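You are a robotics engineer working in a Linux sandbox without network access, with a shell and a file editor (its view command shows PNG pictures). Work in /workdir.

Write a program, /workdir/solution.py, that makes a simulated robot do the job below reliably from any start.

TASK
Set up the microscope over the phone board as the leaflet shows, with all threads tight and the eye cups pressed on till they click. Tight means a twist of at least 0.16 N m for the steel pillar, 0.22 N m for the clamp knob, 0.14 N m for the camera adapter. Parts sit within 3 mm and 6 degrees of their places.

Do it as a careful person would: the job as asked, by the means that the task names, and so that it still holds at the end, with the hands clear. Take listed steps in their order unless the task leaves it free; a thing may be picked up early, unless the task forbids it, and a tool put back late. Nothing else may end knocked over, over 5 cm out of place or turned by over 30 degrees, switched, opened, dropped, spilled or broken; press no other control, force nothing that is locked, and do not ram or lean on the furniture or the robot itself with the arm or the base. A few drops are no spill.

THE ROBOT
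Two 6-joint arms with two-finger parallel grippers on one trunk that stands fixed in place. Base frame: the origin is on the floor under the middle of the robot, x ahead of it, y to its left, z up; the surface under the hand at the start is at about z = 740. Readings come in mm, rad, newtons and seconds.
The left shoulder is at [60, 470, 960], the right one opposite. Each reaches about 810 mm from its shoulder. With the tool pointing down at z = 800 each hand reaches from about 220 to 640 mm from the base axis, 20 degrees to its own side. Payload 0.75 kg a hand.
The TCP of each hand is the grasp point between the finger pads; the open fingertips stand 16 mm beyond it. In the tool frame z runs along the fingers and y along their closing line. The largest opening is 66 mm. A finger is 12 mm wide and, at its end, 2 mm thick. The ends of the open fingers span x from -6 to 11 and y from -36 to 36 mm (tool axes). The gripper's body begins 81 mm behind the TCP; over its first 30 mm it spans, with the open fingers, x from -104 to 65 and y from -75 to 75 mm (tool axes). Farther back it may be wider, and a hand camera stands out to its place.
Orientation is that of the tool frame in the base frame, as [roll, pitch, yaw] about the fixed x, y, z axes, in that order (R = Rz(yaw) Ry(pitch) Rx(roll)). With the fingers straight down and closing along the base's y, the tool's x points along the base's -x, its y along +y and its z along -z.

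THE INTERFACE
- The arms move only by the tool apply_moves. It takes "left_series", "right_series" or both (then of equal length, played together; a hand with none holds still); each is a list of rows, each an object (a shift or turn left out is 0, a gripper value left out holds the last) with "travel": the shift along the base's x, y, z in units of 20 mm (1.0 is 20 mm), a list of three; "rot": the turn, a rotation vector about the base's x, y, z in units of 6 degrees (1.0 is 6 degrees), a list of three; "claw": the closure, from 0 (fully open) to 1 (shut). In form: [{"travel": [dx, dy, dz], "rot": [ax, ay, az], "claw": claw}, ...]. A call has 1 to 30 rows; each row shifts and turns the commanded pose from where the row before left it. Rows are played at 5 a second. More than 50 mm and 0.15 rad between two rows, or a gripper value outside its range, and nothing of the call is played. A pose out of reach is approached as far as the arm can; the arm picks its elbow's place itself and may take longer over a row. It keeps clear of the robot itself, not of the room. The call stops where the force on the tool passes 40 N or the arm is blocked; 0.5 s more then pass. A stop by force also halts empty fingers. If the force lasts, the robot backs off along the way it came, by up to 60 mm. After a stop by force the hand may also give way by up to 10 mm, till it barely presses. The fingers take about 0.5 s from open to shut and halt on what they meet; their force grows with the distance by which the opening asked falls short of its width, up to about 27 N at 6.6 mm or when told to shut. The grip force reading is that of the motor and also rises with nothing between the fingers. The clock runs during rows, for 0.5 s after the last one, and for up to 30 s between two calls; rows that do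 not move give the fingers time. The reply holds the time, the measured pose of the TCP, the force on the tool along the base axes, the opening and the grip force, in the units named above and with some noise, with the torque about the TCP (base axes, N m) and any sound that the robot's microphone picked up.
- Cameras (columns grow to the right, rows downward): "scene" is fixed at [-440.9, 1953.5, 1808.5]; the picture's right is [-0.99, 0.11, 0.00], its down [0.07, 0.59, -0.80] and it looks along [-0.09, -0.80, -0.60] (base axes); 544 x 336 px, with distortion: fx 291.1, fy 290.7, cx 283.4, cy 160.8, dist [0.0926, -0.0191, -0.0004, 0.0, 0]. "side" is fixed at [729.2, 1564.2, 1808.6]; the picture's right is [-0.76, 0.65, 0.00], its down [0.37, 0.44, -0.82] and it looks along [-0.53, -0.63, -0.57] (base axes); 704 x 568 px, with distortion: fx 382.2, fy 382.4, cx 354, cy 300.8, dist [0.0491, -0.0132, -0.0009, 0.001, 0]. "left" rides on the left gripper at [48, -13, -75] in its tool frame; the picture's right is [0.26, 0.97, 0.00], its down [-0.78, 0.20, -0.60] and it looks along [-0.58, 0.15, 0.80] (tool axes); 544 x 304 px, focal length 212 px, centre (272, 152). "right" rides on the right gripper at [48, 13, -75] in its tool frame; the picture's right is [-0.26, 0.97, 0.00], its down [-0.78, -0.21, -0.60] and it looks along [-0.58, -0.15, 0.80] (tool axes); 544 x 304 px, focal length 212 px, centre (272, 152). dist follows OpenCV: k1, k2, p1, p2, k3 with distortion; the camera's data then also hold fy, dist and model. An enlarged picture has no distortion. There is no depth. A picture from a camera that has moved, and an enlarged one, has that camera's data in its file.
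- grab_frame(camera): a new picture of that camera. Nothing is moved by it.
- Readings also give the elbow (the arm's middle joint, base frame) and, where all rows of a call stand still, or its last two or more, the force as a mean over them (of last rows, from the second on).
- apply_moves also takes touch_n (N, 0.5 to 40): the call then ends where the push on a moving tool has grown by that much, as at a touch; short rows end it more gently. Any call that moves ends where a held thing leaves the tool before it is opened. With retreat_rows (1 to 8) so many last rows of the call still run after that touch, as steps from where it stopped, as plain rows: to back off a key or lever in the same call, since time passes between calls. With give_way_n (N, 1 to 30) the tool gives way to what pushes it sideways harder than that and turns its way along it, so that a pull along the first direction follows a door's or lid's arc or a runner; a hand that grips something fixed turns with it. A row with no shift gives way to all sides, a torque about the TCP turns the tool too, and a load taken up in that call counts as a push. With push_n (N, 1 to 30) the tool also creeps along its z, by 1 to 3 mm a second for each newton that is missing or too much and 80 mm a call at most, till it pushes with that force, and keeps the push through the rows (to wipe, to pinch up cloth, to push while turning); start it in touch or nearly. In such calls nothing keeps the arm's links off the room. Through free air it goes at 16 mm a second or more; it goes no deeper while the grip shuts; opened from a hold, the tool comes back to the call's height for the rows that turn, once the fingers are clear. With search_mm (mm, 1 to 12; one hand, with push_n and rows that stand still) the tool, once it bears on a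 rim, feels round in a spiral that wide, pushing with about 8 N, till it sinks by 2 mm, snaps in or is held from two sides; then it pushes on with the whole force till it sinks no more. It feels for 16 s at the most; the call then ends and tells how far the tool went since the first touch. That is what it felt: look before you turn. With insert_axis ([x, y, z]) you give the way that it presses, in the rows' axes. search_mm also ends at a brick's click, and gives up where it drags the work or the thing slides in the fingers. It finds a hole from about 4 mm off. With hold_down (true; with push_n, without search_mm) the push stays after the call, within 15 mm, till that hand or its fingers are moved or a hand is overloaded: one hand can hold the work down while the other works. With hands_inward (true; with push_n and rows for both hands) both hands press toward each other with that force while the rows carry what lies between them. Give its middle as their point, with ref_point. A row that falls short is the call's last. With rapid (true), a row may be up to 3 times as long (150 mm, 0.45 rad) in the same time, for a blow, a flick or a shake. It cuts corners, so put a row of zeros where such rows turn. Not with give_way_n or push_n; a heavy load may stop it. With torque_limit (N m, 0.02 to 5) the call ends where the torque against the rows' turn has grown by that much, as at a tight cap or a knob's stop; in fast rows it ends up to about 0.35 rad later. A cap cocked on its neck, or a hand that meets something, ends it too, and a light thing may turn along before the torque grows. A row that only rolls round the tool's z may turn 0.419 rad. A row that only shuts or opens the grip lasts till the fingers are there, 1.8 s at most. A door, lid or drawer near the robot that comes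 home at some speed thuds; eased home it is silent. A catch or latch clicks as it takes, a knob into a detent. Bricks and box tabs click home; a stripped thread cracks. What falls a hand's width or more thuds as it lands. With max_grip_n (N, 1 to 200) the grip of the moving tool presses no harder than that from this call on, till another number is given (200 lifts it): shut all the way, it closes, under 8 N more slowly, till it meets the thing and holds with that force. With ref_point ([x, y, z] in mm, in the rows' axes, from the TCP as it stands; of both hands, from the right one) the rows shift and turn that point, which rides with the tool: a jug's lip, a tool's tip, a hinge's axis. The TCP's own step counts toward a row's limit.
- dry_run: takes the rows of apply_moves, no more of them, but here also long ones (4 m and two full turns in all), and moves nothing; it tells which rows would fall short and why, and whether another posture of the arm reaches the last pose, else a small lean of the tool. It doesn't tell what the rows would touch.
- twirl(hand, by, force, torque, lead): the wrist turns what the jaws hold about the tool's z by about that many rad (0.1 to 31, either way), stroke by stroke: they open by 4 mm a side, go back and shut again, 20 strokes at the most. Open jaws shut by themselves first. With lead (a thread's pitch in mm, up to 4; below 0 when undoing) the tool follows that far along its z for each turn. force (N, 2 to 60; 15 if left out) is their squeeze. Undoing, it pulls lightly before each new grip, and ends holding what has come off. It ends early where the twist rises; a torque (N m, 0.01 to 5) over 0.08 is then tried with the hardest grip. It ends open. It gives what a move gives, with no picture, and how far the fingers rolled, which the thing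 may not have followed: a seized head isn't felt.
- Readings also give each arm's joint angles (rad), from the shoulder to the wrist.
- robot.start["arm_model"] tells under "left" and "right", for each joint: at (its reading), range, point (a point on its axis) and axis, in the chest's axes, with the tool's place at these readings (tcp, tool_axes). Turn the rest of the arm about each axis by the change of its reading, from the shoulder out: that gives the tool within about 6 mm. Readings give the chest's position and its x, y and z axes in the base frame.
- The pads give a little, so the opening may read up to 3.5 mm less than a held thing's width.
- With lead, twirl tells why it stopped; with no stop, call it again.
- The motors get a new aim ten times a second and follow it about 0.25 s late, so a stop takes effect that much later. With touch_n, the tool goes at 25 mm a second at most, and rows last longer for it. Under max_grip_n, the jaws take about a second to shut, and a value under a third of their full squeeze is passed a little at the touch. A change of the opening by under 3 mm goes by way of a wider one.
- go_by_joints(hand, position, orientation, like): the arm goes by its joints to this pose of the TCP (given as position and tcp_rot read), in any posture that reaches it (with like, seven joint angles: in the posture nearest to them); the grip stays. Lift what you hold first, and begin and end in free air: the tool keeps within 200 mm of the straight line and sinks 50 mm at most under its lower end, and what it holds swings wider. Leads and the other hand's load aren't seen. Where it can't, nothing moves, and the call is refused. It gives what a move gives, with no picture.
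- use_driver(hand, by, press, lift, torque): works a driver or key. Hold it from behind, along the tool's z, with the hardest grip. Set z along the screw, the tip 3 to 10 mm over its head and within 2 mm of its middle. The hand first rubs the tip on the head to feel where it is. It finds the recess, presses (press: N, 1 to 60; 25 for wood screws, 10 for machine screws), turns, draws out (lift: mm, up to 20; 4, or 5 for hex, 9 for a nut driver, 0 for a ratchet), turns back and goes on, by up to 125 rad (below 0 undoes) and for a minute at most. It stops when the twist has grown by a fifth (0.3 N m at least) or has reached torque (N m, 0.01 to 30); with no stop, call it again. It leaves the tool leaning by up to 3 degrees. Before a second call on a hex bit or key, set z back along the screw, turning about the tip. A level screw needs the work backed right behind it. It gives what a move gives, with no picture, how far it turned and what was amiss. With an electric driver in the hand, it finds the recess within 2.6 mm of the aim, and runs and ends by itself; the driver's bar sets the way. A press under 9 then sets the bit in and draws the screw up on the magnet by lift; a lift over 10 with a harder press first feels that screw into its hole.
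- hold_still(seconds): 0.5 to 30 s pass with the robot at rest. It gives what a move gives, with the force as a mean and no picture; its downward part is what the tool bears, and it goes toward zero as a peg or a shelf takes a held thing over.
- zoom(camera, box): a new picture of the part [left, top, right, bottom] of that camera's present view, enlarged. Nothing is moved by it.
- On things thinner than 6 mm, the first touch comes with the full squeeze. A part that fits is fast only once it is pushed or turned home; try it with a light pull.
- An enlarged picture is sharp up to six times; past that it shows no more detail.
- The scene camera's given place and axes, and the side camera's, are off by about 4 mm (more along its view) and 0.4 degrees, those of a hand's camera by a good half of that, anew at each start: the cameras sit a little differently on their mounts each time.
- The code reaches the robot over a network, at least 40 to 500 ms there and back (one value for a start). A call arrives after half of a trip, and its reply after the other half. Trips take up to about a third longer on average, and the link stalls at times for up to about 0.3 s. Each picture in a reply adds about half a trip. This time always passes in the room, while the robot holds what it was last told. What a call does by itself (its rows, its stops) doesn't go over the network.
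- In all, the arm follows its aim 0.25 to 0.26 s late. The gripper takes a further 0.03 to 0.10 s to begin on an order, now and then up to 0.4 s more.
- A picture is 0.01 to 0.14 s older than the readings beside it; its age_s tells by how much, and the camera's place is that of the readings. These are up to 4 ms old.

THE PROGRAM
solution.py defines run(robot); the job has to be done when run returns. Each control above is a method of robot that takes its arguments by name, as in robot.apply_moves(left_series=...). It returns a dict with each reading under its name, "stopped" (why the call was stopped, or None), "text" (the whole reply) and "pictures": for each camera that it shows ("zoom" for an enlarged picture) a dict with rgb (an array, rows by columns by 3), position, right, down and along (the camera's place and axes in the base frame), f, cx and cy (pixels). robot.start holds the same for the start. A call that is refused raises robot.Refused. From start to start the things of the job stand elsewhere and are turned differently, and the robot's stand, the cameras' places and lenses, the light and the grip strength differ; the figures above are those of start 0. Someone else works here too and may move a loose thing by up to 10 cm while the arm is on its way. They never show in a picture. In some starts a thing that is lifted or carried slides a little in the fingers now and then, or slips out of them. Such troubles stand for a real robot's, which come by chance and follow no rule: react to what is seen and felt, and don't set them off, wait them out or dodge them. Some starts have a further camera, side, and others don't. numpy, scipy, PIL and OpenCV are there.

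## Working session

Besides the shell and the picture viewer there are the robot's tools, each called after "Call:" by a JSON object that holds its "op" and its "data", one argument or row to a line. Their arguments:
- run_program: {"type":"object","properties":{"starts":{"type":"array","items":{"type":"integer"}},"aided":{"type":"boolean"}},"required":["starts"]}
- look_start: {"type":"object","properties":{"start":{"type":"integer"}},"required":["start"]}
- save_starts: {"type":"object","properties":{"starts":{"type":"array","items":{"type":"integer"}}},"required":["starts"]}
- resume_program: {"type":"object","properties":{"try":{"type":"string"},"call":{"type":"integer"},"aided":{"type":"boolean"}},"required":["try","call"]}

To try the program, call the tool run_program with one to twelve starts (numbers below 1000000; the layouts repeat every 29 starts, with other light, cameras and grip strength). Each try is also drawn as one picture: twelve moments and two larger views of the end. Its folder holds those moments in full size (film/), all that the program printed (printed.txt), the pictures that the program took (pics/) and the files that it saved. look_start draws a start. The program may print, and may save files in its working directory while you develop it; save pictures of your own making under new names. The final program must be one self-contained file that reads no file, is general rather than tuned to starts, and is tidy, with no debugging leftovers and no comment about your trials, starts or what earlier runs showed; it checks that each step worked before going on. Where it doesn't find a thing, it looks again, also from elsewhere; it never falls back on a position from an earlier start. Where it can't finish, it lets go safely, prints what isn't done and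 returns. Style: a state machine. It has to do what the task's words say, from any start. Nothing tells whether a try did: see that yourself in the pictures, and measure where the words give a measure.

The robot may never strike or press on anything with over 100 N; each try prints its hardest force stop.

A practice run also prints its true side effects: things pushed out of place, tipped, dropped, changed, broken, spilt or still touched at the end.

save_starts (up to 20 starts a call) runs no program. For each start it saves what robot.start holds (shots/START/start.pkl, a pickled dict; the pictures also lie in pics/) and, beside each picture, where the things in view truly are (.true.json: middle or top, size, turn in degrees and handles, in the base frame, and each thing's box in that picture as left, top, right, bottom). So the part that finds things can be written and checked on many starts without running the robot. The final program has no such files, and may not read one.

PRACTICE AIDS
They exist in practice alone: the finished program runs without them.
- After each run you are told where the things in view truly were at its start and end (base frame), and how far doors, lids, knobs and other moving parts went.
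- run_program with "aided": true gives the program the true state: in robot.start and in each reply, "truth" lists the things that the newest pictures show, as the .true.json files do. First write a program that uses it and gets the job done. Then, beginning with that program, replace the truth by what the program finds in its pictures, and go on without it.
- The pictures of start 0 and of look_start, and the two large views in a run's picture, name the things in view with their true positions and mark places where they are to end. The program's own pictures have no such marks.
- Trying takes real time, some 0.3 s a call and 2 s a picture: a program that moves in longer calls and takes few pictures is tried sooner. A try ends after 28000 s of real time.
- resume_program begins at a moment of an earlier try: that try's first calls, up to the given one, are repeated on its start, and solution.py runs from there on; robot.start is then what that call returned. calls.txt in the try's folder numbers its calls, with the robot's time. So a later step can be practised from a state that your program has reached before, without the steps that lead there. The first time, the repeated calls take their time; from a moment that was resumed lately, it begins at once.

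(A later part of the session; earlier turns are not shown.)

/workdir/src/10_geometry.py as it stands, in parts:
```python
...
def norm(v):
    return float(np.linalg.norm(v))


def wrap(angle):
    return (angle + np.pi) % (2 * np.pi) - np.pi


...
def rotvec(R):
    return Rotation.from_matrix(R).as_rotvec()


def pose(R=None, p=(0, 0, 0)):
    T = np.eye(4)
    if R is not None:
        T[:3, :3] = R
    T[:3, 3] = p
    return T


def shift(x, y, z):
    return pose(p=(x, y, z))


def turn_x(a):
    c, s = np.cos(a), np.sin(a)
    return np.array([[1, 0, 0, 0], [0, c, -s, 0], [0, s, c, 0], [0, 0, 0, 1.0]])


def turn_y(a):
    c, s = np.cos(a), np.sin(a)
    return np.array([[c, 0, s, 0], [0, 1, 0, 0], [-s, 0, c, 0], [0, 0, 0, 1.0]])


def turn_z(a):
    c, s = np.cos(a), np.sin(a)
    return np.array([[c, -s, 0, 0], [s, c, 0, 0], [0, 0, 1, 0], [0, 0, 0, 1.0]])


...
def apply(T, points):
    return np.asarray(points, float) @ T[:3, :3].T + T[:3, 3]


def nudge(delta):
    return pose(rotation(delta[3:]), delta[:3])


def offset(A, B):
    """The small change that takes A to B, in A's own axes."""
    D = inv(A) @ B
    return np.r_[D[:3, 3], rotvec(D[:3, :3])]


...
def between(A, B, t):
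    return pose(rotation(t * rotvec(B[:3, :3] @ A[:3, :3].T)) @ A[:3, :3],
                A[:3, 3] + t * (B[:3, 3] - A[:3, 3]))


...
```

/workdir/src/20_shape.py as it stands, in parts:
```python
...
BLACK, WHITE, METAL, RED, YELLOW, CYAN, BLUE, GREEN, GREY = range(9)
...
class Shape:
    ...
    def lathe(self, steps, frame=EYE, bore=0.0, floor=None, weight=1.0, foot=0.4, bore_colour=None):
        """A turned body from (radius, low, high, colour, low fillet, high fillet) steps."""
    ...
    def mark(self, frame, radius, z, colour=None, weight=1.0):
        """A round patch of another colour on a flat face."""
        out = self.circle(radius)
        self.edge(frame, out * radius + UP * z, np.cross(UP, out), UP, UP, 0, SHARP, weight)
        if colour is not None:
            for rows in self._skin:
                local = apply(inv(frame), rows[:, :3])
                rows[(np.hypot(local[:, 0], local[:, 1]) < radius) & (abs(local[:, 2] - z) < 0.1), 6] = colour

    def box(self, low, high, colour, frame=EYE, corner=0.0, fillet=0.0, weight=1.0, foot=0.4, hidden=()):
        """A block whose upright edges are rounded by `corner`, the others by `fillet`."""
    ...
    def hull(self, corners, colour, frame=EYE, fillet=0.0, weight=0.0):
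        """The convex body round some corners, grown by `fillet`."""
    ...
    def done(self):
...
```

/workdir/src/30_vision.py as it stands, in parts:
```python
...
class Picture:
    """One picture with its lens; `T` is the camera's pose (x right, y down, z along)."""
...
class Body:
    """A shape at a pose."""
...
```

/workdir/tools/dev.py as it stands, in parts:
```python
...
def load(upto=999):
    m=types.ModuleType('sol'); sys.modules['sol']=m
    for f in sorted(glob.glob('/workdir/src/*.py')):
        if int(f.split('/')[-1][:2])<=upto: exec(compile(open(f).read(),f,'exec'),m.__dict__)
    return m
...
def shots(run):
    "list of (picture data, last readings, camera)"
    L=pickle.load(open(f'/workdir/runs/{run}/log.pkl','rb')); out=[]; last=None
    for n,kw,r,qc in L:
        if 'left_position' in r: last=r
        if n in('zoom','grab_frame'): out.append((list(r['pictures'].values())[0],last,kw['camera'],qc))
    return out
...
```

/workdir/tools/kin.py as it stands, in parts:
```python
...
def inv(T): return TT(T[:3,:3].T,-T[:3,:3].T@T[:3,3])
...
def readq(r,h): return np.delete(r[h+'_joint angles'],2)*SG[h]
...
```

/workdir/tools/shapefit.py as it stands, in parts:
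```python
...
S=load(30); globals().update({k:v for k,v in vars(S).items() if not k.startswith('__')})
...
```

View /tmp/m.png

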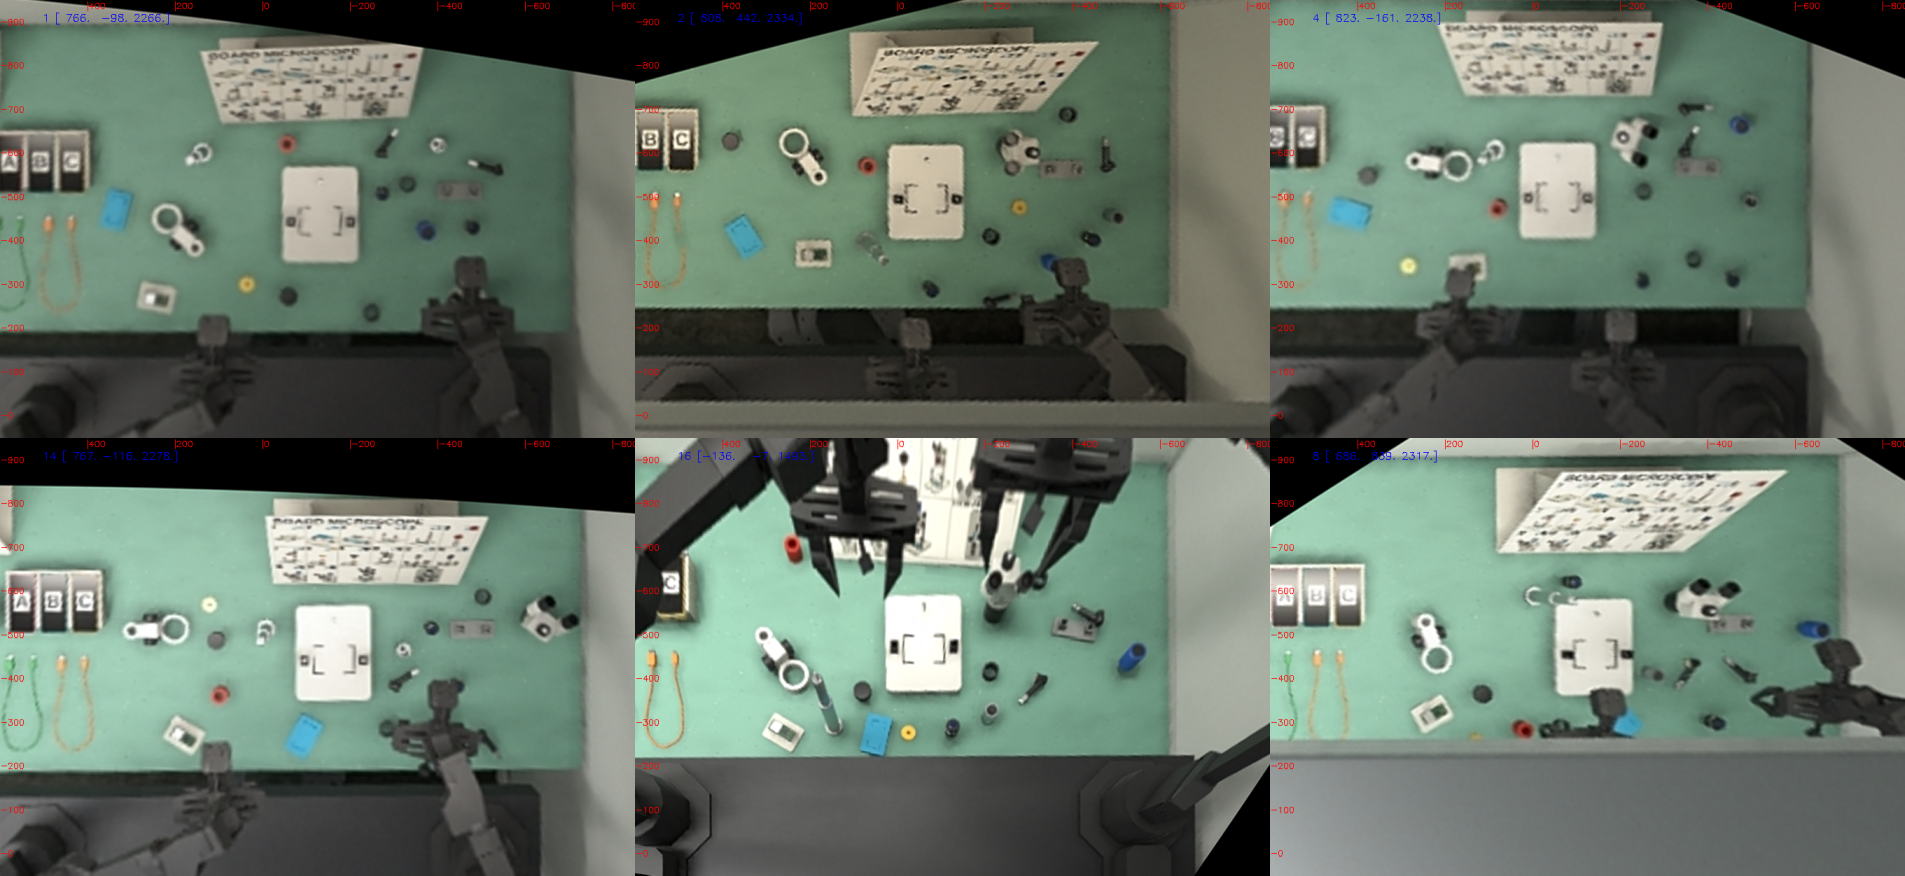

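```bash
cd /workdir
cat > src/25_parts.py <<'EOF'


# --------------------------------------------------------------------------
# The kit. Each part's frame is at the foot of its axis, turned as the
# leaflet shows it built in, with the operator toward -x.
# --------------------------------------------------------------------------

PLATE, STAGE_X, STUD_X, SOCKET_Y = 18.0, -15.0, 75.0, 66.0
RING_X, PORT_X = -90.0, 13.0
TUBES = [shift(-42.2, y, 119.0) @ turn_y(-35 * DEG) for y in (31.3, -31.3)]
LAMP_HEAD = shift(0, 0, 68) @ turn_y(124 * DEG)


def add_rims(shape, frame, x, y, width, height, length, colour, weight):
    for side in (frame, frame @ turn_z(np.pi)):
        shape.box((-x - width, y, 0), (x + width, y + width, height), colour, side, weight=weight, foot=1)
        for edge in (-x - width, x):
            shape.box((edge, y - length, 0), (edge + width, y, height), colour, side, weight=weight, foot=1,
                      hidden=(1,))


def add_socket(shape, frame, outer, inner, height, colour):
    shape.box((-outer, -outer, 0), (outer, outer, height), colour, frame, foot=1)
    shape.solids.pop()
    for side in range(4):
        T = frame @ turn_z(side * np.pi / 2)
        shape.hull(list(itertools.product((inner, outer), (-outer, outer), (0, height))), colour, T)


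def base_shape():
    s = Shape(2.0).box((-107.5, -85, 0), (107.5, 85, PLATE), WHITE, corner=14, fillet=2, foot=0.2)
    add_rims(s, shift(STAGE_X, 0, PLATE), 28.7, 44.8, 3.0, 3.0, 22.6, BLACK, 0.6)
    for y in (SOCKET_Y, -SOCKET_Y):
        add_socket(s, shift(STAGE_X, y, PLATE), 9.1, 5.2, 16.0, BLACK)
    return s.lathe([(5, PLATE, PLATE + 12.5, METAL, 0, 1)], shift(STUD_X, 0, 0), weight=0.5)


def mat_shape():
    s = Shape().box((-28, -44, 0), (28, 44, 6), CYAN, corner=5, fillet=0.8)
    add_rims(s, shift(0, 0, 6), 13.8, 29.8, 2.0, 2.5, 14, CYAN, 0.15)
    return s


def board_shape():
    s = Shape(1.2).box((-13, -29, 0), (13, 29, 3.2), GREEN, corner=1.5)
    s.box((-11, 2, 3.2), (11, 25, 4.8), METAL, foot=1)
    return s.box((-6, -14, 3.2), (6, -2, 4.2), BLACK, weight=0.6)


def lamp_shape():
    s = Shape(1.0).box((-4.5, -4.5, 0), (4.5, 4.5, 18), METAL, fillet=0.7, foot=1)
    s.lathe([(6, 18, 68, BLACK)], foot=1).lathe([(10, -11.7, 14.3, BLACK, 2.5, 0.5)], LAMP_HEAD, foot=1)
    return s.mark(LAMP_HEAD, 8, 14.3, WHITE)


def arm_shape():
    s = Shape().lathe([(18, 0, 40, WHITE)], bore=10.3).lathe([(33, 0, 18, WHITE)], shift(RING_X, 0, 0), bore=25.3)
    s.box((-56, -16, 0), (-13, 16, 38), WHITE, fillet=2, weight=0.6)
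    s.box((-64, -12, 0), (-55, 12, 17.9), WHITE, weight=0)
    for side in (1, -1):
        s.lathe([(15, 20, 35, BLACK, 1, 1)], shift(-36.7, 0, 20.2) @ turn_x(side * np.pi / 2), foot=1)
    return s


def head_shape():
    s = Shape().lathe([(25, 0, 43.2, BLACK, 1, 0), (29.3, 43.2, 51.3, WHITE)])
    s.hull([(x, side * y, z) for side in (1, -1) for x, y, z in (
        (27, 24.7, 54), (27, 24.7, 92.7), (-10, 24.7, 92.7), (-10, 24.7, 54), (-22, 14, 54), (-22, 14, 92.7))],
        WHITE, fillet=3, weight=0.3)
    s.lathe([(12.8, 95.7, 109.7, BLACK), (5.8, 109.7, 117.6, METAL, 0, 1)], shift(PORT_X, 0, 0))
    for tube in TUBES:
        s.lathe([(16, -58.9, -23.7, WHITE, 3, 0), (14.3, -23.7, 0, BLACK)], tube, bore=12, floor=-23.7)
    return s


def holder_shape():
    s = Shape(2.0).box((-20, -50, 0), (20, 50, 6), GREY, fillet=1)
    for y in (25, -25):
        add_socket(s, shift(0, y, 6), 9, 5.2, 12, GREY)
    return s


def leaflet_shape():
    return Shape(6.0).box((0, -210, 0), (4, 210, 297), WHITE, turn_y(20 * DEG), foot=1)


SHAPES = {name: shape.done() for name, shape in {
    "base": base_shape(),
    "stage mat": mat_shape(),
    "phone board": board_shape(),
    "spot lamp": lamp_shape(),
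    "steel pillar": Shape().lathe([(20, 0, 8, METAL), (14, 8, 95, METAL), (10, 95, 158, METAL, 0, 1),
                                   (4, 158, 173, METAL, 0, 1)]),
    "red collar": Shape(1.2).lathe([(18, 0, 25, RED)], bore=10.3),
    "focus arm": arm_shape(),
    "brass washer": Shape(1.2).lathe([(16, 0, 5, YELLOW)], bore=4.4),
    "clamp knob": Shape(1.2).lathe([(9.5, 0, 10, BLACK), (20, 10, 22, BLACK, 2, 2)], bore=0),
    "microscope head": head_shape(),
    "camera adapter": Shape(1.2).lathe([(15, 0, 34, METAL)], bore=12, floor=14),
    "blue camera": Shape(1.2).lathe([(11.6, 0, 19, METAL, 1), (19, 19, 54, BLUE, 2.2, 2.2)]).mark(EYE, 14, 54, BLACK),
    "eyepiece": Shape(1.2).lathe([(11.6, 0, 22, METAL, 1), (15, 22, 35.5, BLACK), (15, 35.5, 37.3, WHITE),
                                  (15, 37.3, 44, BLACK, 0, 0.5), (12.8, 44, 50, BLACK, 0, 1)]).mark(EYE, 9, 50),
    "eye cup": Shape(1.2).lathe([(16.8, 0, 8.8, BLACK), (18, 8.8, 16, BLACK)], bore=13.3),
    "board rest": Shape(2.0).box((-30, -40, 0), (30, 40, 4), WHITE, corner=6, fillet=1).box(
        (-8, -22, 4), (8, 22, 12), WHITE, weight=0),
    "lamp holder": holder_shape(),
    "leaflet": leaflet_shape(),
}.items()}


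# --------------------------------------------------------------------------
# The gripper, in the tool frame
# --------------------------------------------------------------------------

OPEN, TIP = 66.0, 16.0
FINGER_LINES = [((8.7, 0.2, 16.8), (-0.7, 0.0, 16.2)), ((-0.7, 0.0, 16.2), (-11.0, 7.0, -45.0)),
                ((8.7, 1.0, 16.8), (19.0, 22.0, -30.0))]


def finger_shape(side):
    flip = np.array([1, side, 1])
    s = Shape(1.0)
    s.hull(flip * [(8.7, 0.2, 16.8), (8.7, 1.0, 16.8), (-0.7, 0, 16.2), (-0.7, 1.0, 16.2), (22, 6.5, -42),
                   (22, 28, -42), (-11, 6.5, -42), (-11, 28, -42)], BLACK)
    s.hull(flip * [(x, y, z) for x, z, low, high in ((22, -42, 6.5, 28), (-11, -42, 6.5, 28), (29, -49, 7, 30),
                                                     (29, -58, 8, 32), (22, -81, 8, 32), (-15, -81, 8, 32))
                   for y in (low, high)], BLACK)
    return s.done()


FINGERS = {side: finger_shape(side) for side in (1, -1)}


def finger_bodies(tool, opening):
    return [Body(shape, tool @ shift(0, side * opening / 2, 0), margin=1.0) for side, shape in FINGERS.items()]


def finger_balls():
    """Balls (x, y, z, radius) that fill the +y finger when shut."""
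    balls = []
    for z in (14.5, 11, 7, 2, -4, -11, -19, -28, -39, -52, -68):
        back = min(TIP - z, 60)
        inner, outer = 0.1 * max(back - 25, 0), 2.6 + 0.47 * back
        low, high = min(-6, -0.7 - 0.2 * back), 9.5 + 0.22 * back + 6 * (z == -52)
        radius = (outer - inner) / 2
        count = max(2, int((high - low) / (1.6 * radius + 1)))
        balls += [(x, inner + radius, z, radius) for x in np.linspace(low + 0.8 * radius, high - 0.8 * radius, count)]
    return np.array(balls)


FINGER_BALLS = finger_balls()
PALM_BALLS = np.array([(x, y, -96, 18) for x in (-10, 12) for y in np.linspace(-60, 60, 7)]
                      + [(0, 0, -125, 30), (0, 0, -160, 34), (-45, 0, -135, 22), (-80, 0, -122, 30)], float)
EOF
python3 - <<'EOF'
s=open('/workdir/src/20_shape.py').read()
s=s.replace('''rows[(np.hypot(local[:, 0], local[:, 1]) < radius) & (abs(local[:, 2] - z) < 0.1), 6] = colour
''','''rows[(np.hypot(local[:, 0], local[:, 1]) < radius) & (abs(local[:, 2] - z) < 0.1), 6] = colour
        return self
''')
open('/workdir/src/20_shape.py','w').write(s)
EOF
cat > src/40_arm.py <<'EOF'


# --------------------------------------------------------------------------
# One arm: kinematics, the errors of its readings, and joint-level moves
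# --------------------------------------------------------------------------

UPPER_ARM, FOREARM, HAND = np.array([59.55, 0, 300.0]), 300.0, 199.74
LOWEST = np.array([-3.0, -1.7, 0.42, -2.95, -1.7, -2.98])
HIGHEST = np.array([3.0, 1.2, 2.75, 2.95, 1.95, 2.98])
WRIST_BEND = 0.22
FRICTION = np.array([4.7, 12.5, 6.0, 2.0, 2.5, 1.7]) / 1000
SOFTNESS = np.array([20.0, 3.3, 3.3, 18.0, 15.0, 60.0]) / 1000
JOINT_AXES = (2, 1, 1, 2, 1, 2)


class Trouble(Exception):
    """A step did not go as planned; it may be tried again."""


class Blocked(Trouble):
    """A move was stopped on its way."""


def link_frames(q):
    """Frames of the six joints and of the tool, seen from the shoulder."""
    frames = [turn_z(q[0])]
    for step in (turn_y(q[1]), pose(p=UPPER_ARM) @ turn_y(q[2]), shift(0, 0, FOREARM) @ turn_z(q[3]),
                 turn_y(q[4]), turn_z(q[5]), shift(0, 0, HAND)):
        frames.append(frames[-1] @ step)
    return frames


def jacobian(q):
    frames = link_frames(q)
    axes = np.array([T[:3, k] for T, k in zip(frames, JOINT_AXES)])
    levers = frames[6][:3, 3] - np.array([T[:3, 3] for T in frames[:6]])
    return np.vstack([np.cross(axes, levers).T, axes.T])


def joint_solution(T, bend):
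    """Joints for a tool pose seen from the shoulder, with the wrist bent to the given side."""
    wrist = T[:3, 3] - HAND * T[:3, 2]
    upper, lean = norm(UPPER_ARM), np.arctan2(UPPER_ARM[0], UPPER_ARM[2])
    cosine = (wrist @ wrist - upper ** 2 - FOREARM ** 2) / (2 * upper * FOREARM)
    elbow = np.arccos(np.clip(cosine, -1, 1))
    waist = np.arctan2(wrist[1], wrist[0])
    shoulder = (np.arctan2(np.hypot(wrist[0], wrist[1]), wrist[2]) - lean
                - np.arctan2(FOREARM * np.sin(elbow), upper + FOREARM * np.cos(elbow)))
    M = (turn_z(waist) @ turn_y(shoulder + elbow + lean))[:3, :3].T @ T[:3, :3]
    return np.array([waist, shoulder, elbow + lean, np.arctan2(bend * M[1, 2], bend * M[0, 2]),
                     bend * np.arccos(np.clip(M[2, 2], -1, 1)), np.arctan2(bend * M[2, 1], -bend * M[2, 0])])


def sag(q):
    """How far the arm's own weight turns each joint beyond its aim."""
    upper = np.sin(q[1] + 0.196)
    fore, hand = np.sin(q[1] + q[2]), link_frames(q)[6][:3, 2] @ (np.cos(q[0]), np.sin(q[0]), 0)
    elbow = 0.0098 * fore + 0.0012 * hand
    return np.array([0, 0.017 * upper + elbow, elbow, 0, 0.002 * hand, 0])


class Arm:
    def __init__(self, rig, name, side):
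        self.rig, self.name = rig, name
        self.shoulder = np.array([60.0, 470.0 * side, 960.0])
        self.signs = np.array([-side, 1, 1, -side, 1, -side])
        self.errors = np.zeros(15)
        self.read(rig.robot.start)
        self.given_mount = inv(self.read_tool) @ camera_pose(rig.robot.start["pictures"][name])
        self.aim = self.goal = self.q
        self.drag, self.trim = np.zeros(6), np.zeros(6)
        self.claw, self.held = OPEN, None

    def read(self, reply):
        self.read_tool = pose(Rotation.from_euler("xyz", reply[self.name + "_tcp_rot"]).as_matrix(),
                              reply[self.name + "_position"])
        self.bend = np.sign(reply[self.name + "_joint angles"][5]) or 1.0
        self.q = joint_solution(pose(p=-self.shoulder) @ self.read_tool, self.bend)
        self.opening, self.grip = reply[self.name + "_grip_width"], reply[self.name + "_grip_force"]
        self.force = np.array(reply.get(self.name + "_mean force", reply[self.name + "_wrist_force"]))
        self.moment = np.array(reply[self.name + "_moment"])

    def tool(self, q=None, errors=None):
        """The tool's true pose at these joint readings."""
        errors = self.errors if errors is None else errors
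        return pose(p=self.shoulder + errors[6:9]) @ link_frames((self.q if q is None else q) + errors[:6])[6]

    def mount(self, errors=None):
        return self.given_mount @ nudge((self.errors if errors is None else errors)[9:])

    def solve(self, T, bend=None):
        """Joint readings at which the tool is truly at T, or None."""
        local = pose(p=-self.shoulder - self.errors[6:9]) @ T
        q = wrap(joint_solution(local, bend or self.bend) - self.errors[:6])
        return q if self.allows(q, bend or self.bend) else None

    @staticmethod
    def allows(q, bend):
        return bool(np.all(q > LOWEST) and np.all(q < HIGHEST) and q[4] * bend > WRIST_BEND)

    def balls(self, q, opening):
        """Balls (x, y, z, radius) that fill the hand and the forearm."""
        origin = self.shoulder + self.errors[6:9]
        frames = link_frames(q + self.errors[:6])
        finger = FINGER_BALLS + (0, opening / 2, 0, 0)
        camera = np.r_[apply(self.given_mount, (0, 0, -10)), 14]
        hand = np.vstack([finger, finger * (1, -1, 1, 1), PALM_BALLS, camera])
        hand[:, :3] = apply(frames[6], hand[:, :3]) + origin
        along = np.linspace(0, 1, 7)[:, None]
        forearm = origin + frames[2][:3, 3] * (1 - along) + frames[3][:3, 3] * along
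        return np.vstack([hand, np.c_[forearm, np.full(7, 38.0)]])

    def line(self, T, start=None, step=8.0):
        """Joints along the straight way to T, or None where there is no such way."""
        q = self.goal if start is None else start
        A, path = self.tool(q), []
        change = offset(A, T)
        count = int(max(norm(change[:3]) / step, norm(change[3:]) / 0.05)) + 1
        for k in range(count):
            new = self.solve(between(A, T, (k + 1) / count), np.sign(q[4]))
            if new is None or abs(new - q).max() > 0.5:
                return None
            path.append(new)
            q = new
        return path

    def timed(self, path, speed):
        """One posture for each row along the path, easing in and out (speed in mm/s)."""
        corners = [self.goal] + list(path)
        dense = [self.goal]
        for a, b in zip(corners, corners[1:]):
            dense += list(np.linspace(a, b, int(abs(b - a).max() / 0.04) + 2)[1:])
        tools = [link_frames(q)[6] for q in dense]
        steps = np.array([offset(A, B) for A, B in zip(tools, tools[1:])])
        rows = np.max([np.linalg.norm(steps[:, :3], axis=1) / min(speed / 5, 38),
                       np.linalg.norm(steps[:, 3:], axis=1) / min(speed / 500, 0.115),
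                       abs(np.diff(dense, axis=0)).max(1) / 0.2], axis=0) + 1e-9
        marks = np.r_[0, np.cumsum(rows)]
        count = int(marks[-1] + 0.999) + (2 if marks[-1] > 1.5 else 0) or 1
        pace = np.minimum(np.minimum(np.arange(count) + 1, count - np.arange(count)) * 0.34, 1)
        times = np.cumsum(pace) / pace.sum() * marks[-1]
        return list(np.array([np.interp(times, marks, column) for column in np.transpose(dense)]).T)

    def follow(self, postures, opening=None, push=None, **options):
        """Plays one posture a row, aiming off by sag and friction, and by what a push (N) takes."""
        self.claw = self.claw if opening is None else opening
        for first in range(0, len(postures), 30):
            rows, before = [], link_frames(self.aim)[6]
            for q in postures[first:first + 30]:
                self.drag = np.clip(self.drag + (q - self.goal) / 0.0015, -1, 1)
                self.goal = q
                self.aim = q - sag(q) + FRICTION * self.drag + self.trim
                if push is not None:
                    self.aim = self.aim + SOFTNESS * (jacobian(q)[:3].T @ push) / 1000
                after = link_frames(self.aim)[6]
                rows.append({"travel": ((after - before)[:3, 3] / 20).tolist(),
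                             "rot": (rotvec(after[:3, :3] @ before[:3, :3].T) / (6 * DEG)).tolist(),
                             "claw": float(np.clip(1 - self.claw / OPEN, 0, 1))})
                before = after
            reply = self.rig.call("apply_moves", **{self.name + "_series": rows}, **options)
            if reply["stopped"] or any("reach" in key for key in reply):
                self.aim = self.goal = self.q
                raise Blocked(f"the {self.name} arm was stopped: {reply['stopped']}")

    def move(self, path, speed=190.0, **options):
        self.follow(self.timed(path, speed), **options)

    def slide(self, T, speed=60.0, **options):
        path = self.line(T)
        if path is None:
            raise Trouble(f"the {self.name} arm cannot go straight on")
        self.move(path, speed, **options)

    def settle(self, T, miss, limit, tries=4):
        """Corrects the aim till miss(tool) is under the limit."""
        target = self.solve(T)
        for _ in range(tries):
            if target is None or miss(self.tool()) < limit:
                break
            self.trim = np.clip(self.trim + 0.6 * (self.goal - self.q), -0.05, 0.05)
            self.goal = self.q
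            self.follow([target])
        return miss(self.tool())

    def jump(self, q):
        """Goes by the robot's own joint move, which also brings aim and command together."""
        T = pose(p=self.shoulder) @ link_frames(q)[6]
        self.rig.call("go_by_joints", hand=self.name, position=T[:3, 3].tolist(),
                      orientation=Rotation.from_matrix(T[:3, :3]).as_euler("xyz").tolist(),
                      like=np.insert(q * self.signs, 2, 0).tolist())
        self.aim, self.goal, self.trim, self.drag = q, self.q, np.zeros(6), np.zeros(6)

    def fingers(self):
        return finger_bodies(self.tool(), self.opening)

    def snap(self, points=None, most=6.0):
        """A picture of this hand's camera, enlarged round the given points."""
        if points is None:
            data = self.rig.call("grab_frame", camera=self.name)["pictures"][self.name]
        else:
            local = apply(inv(self.tool() @ self.mount()), points)
            pixels = self.rig.lens * local[:, :2] / np.maximum(local[:, 2:], 10) + FRAME / 2
            low, high = np.clip(pixels.min(0), 0, FRAME), np.clip(pixels.max(0), 0, FRAME)
            half = FRAME / 2 * np.clip(((high - low) / FRAME).max(), 1 / most, 1)
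            middle = np.clip((low + high) / 2, half, FRAME - half)
            data = self.rig.call("zoom", camera=self.name, box=np.r_[middle - half, middle + half].tolist())
            data = data["pictures"]["zoom"]
        q = joint_solution(pose(p=-self.shoulder) @ camera_pose(data) @ inv(self.given_mount), self.bend)
        tool = self.tool(q)
        picture = Picture(data, tool @ self.mount(), finger_bodies(tool, self.opening))
        picture.q, picture.tool, picture.arm = q, tool, self
        return picture


FRAME = np.array([544.0, 304.0])


def camera_pose(data):
    u, _, v = np.linalg.svd(np.array([data["right"], data["down"], data["along"]], float).T)
    return pose(u @ v, data["position"])


class Rig:
    """The robot with its two arms and its latest readings."""

    def __init__(self, robot):
        self.robot, self.lens, self.sounds = robot, robot.start["pictures"]["right"]["f"], []
        self.right, self.left = Arm(self, "right", -1), Arm(self, "left", 1)
        self.arms = [self.right, self.left]

    def call(self, tool, **arguments):
        try:
            reply = getattr(self.robot, tool)(**arguments)
        except self.robot.Refused as reason:
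            raise Trouble(f"{tool} was refused: {reason}") from None
        for arm in self.arms:
            if arm.name + "_position" in reply:
                arm.read(reply)
        self.sounds += [str(value) for key, value in reply.items() if "sound" in key or "heard" in key]
        return reply
EOF
python3 - <<'EOF'
import sys; sys.path.insert(0,'/workdir/tools')
from dev import *
t=time.time(); S=load(40); print(time.time()-t, len(S.FINGER_BALLS),{k:(len(v.edges),len(v.skin),len(v.solids)) for k,v in S.SHAPES.items()})
import kin as K
for run,h in (('012_start15','right'),('012_start17','right'),('012_start15','left'),('012_start17','left')):
  sh=[s for s in shots(run) if s[2]==h]
  Q=np.array([K.readq(s[1],h) for s in sh]); QC=np.array([s[3][h] for s in sh]); d=np.sign(QC[1:]-Q[:-1])
  e=(Q-QC-np.array([S.sag(q) for q in Q]))[1:]+d*S.FRICTION; print(e.mean(0)*1000,e.std(0)*1000)
print(S.sag(np.array([0.69,0.31,1.72,0.01,0.5,-0.01]))*1000)
L=pickle.load(open('/workdir/runs/008_start0/log.pkl','rb'))
print({k for l in L for k in l[2]}); print([l[2]['text'][-400:] for l in L if l[2].get('stopped')][:1])
EOF
```

```text
0.32416272163391113 25 {'base': (1502, 1520, 16), 'stage mat': (744, 752, 7), 'phone board': (492, 296, 3), 'spot lamp': (465, 332, 3), 'steel pillar': (404, 1072, 4), 'red collar': (325, 264, 1), 'focus arm': (1321, 1604, 6), 'brass washer': (220, 132, 1), 'clamp knob': (276, 332, 2), 'microscope head': (1761, 1723, 9), 'camera adapter': (253, 264, 2), 'blue camera': (437, 556, 2), 'eyepiece': (596, 444, 5), 'eye cup': (438, 188, 2), 'board rest': (272, 726, 2), 'lamp holder': (472, 850, 9), 'leaflet': (484, 628, 1)}
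[-0.42 -0.35  0.88  0.58  0.19  0.64] [ 2.26  8.06 10.94  7.17  7.12  8.7 ]
[ 0.51 -3.32  4.35 -0.66 -1.38 -1.07] [2.98 5.22 8.96 4.98 4.89 6.69]
[ 0.12  2.39 -3.33 -0.18  1.62  1.02] [2.37 4.91 7.93 6.36 6.99 9.4 ]
[-0.05 -1.38 -0.77  1.23  3.06 -0.28] [2.8  4.21 6.75 5.55 4.71 5.47]
[ 0.   17.71  9.47  0.    1.15  0.  ]
{'arm_model', 'text', 'left_moment', 'left_grip_width', 'left_joint angles', 'stops so far', 'stopped', 'right_position', '2.60 times; it has an f, cx and cy of its own', 'chest axes', 'left_mean force', '4.50 times; it has an f, cx and cy of its own', 'left_position', 'right_moment', 'left_tcp_rot', 'right_joint angles', 'stopped in row 3 (right hand)', 'truth', 'left_elbow', 'right_elbow', 'right_wrist_force', "left joints allow a turn about the tool's z of", 'pictures', '2.20 times; it has an f, cx and cy of its own', 'chest position', 'left_grip_force', 'right_grip_force', 'right_grip_width', 'time_s', 'right_mean force', '3.50 times; it has an f, cx and cy of its own', "right joints allow a turn about the tool's z of", 'left_wrist_force', 'right_tcp_rot'}
["6]\nright_elbow: [91.5, -486.2, 1264.9]\nright joints allow a turn about the tool's z of: [4.538, -1.571]\nchest position: [-0.0, 0.0, 959.9]\nchest axes: [[1.0, 0.0, 0.0], [0.0, 1.0, 0.0], [0.0, 0.0, 1.0]]\nstops so far: 1, the hardest at 40 N\nstopped in row 3 (right hand): the force on the tool passed its limit at 40 N (the readings are from after the stop); the commanded pose is now the measured one"]
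```

```bash
cd /workdir; wc -l src/* tools/*.py; ls runs
```

```text
  108 src/10_geometry.py
  241 src/20_shape.py
  153 src/25_parts.py
  266 src/30_vision.py
  240 src/40_arm.py
   39 tools/calfit.py
   33 tools/dev.py
   25 tools/fitbase.py
   85 tools/kin.py
   30 tools/lib0.py
   50 tools/models.py
   16 tools/mont.py
   35 tools/shapefit.py
   12 tools/stitch.py
   25 tools/topview.py
   17 tools/truth.py
   16 tools/zm.py
 1391 total
002_start1
003_start0
004_start0
005_start0
006_start0
007_start0
008_start0
009_start3
010_start17
011_start15
011_start17
012_start15
012_start17
013_start0
013_start17
```

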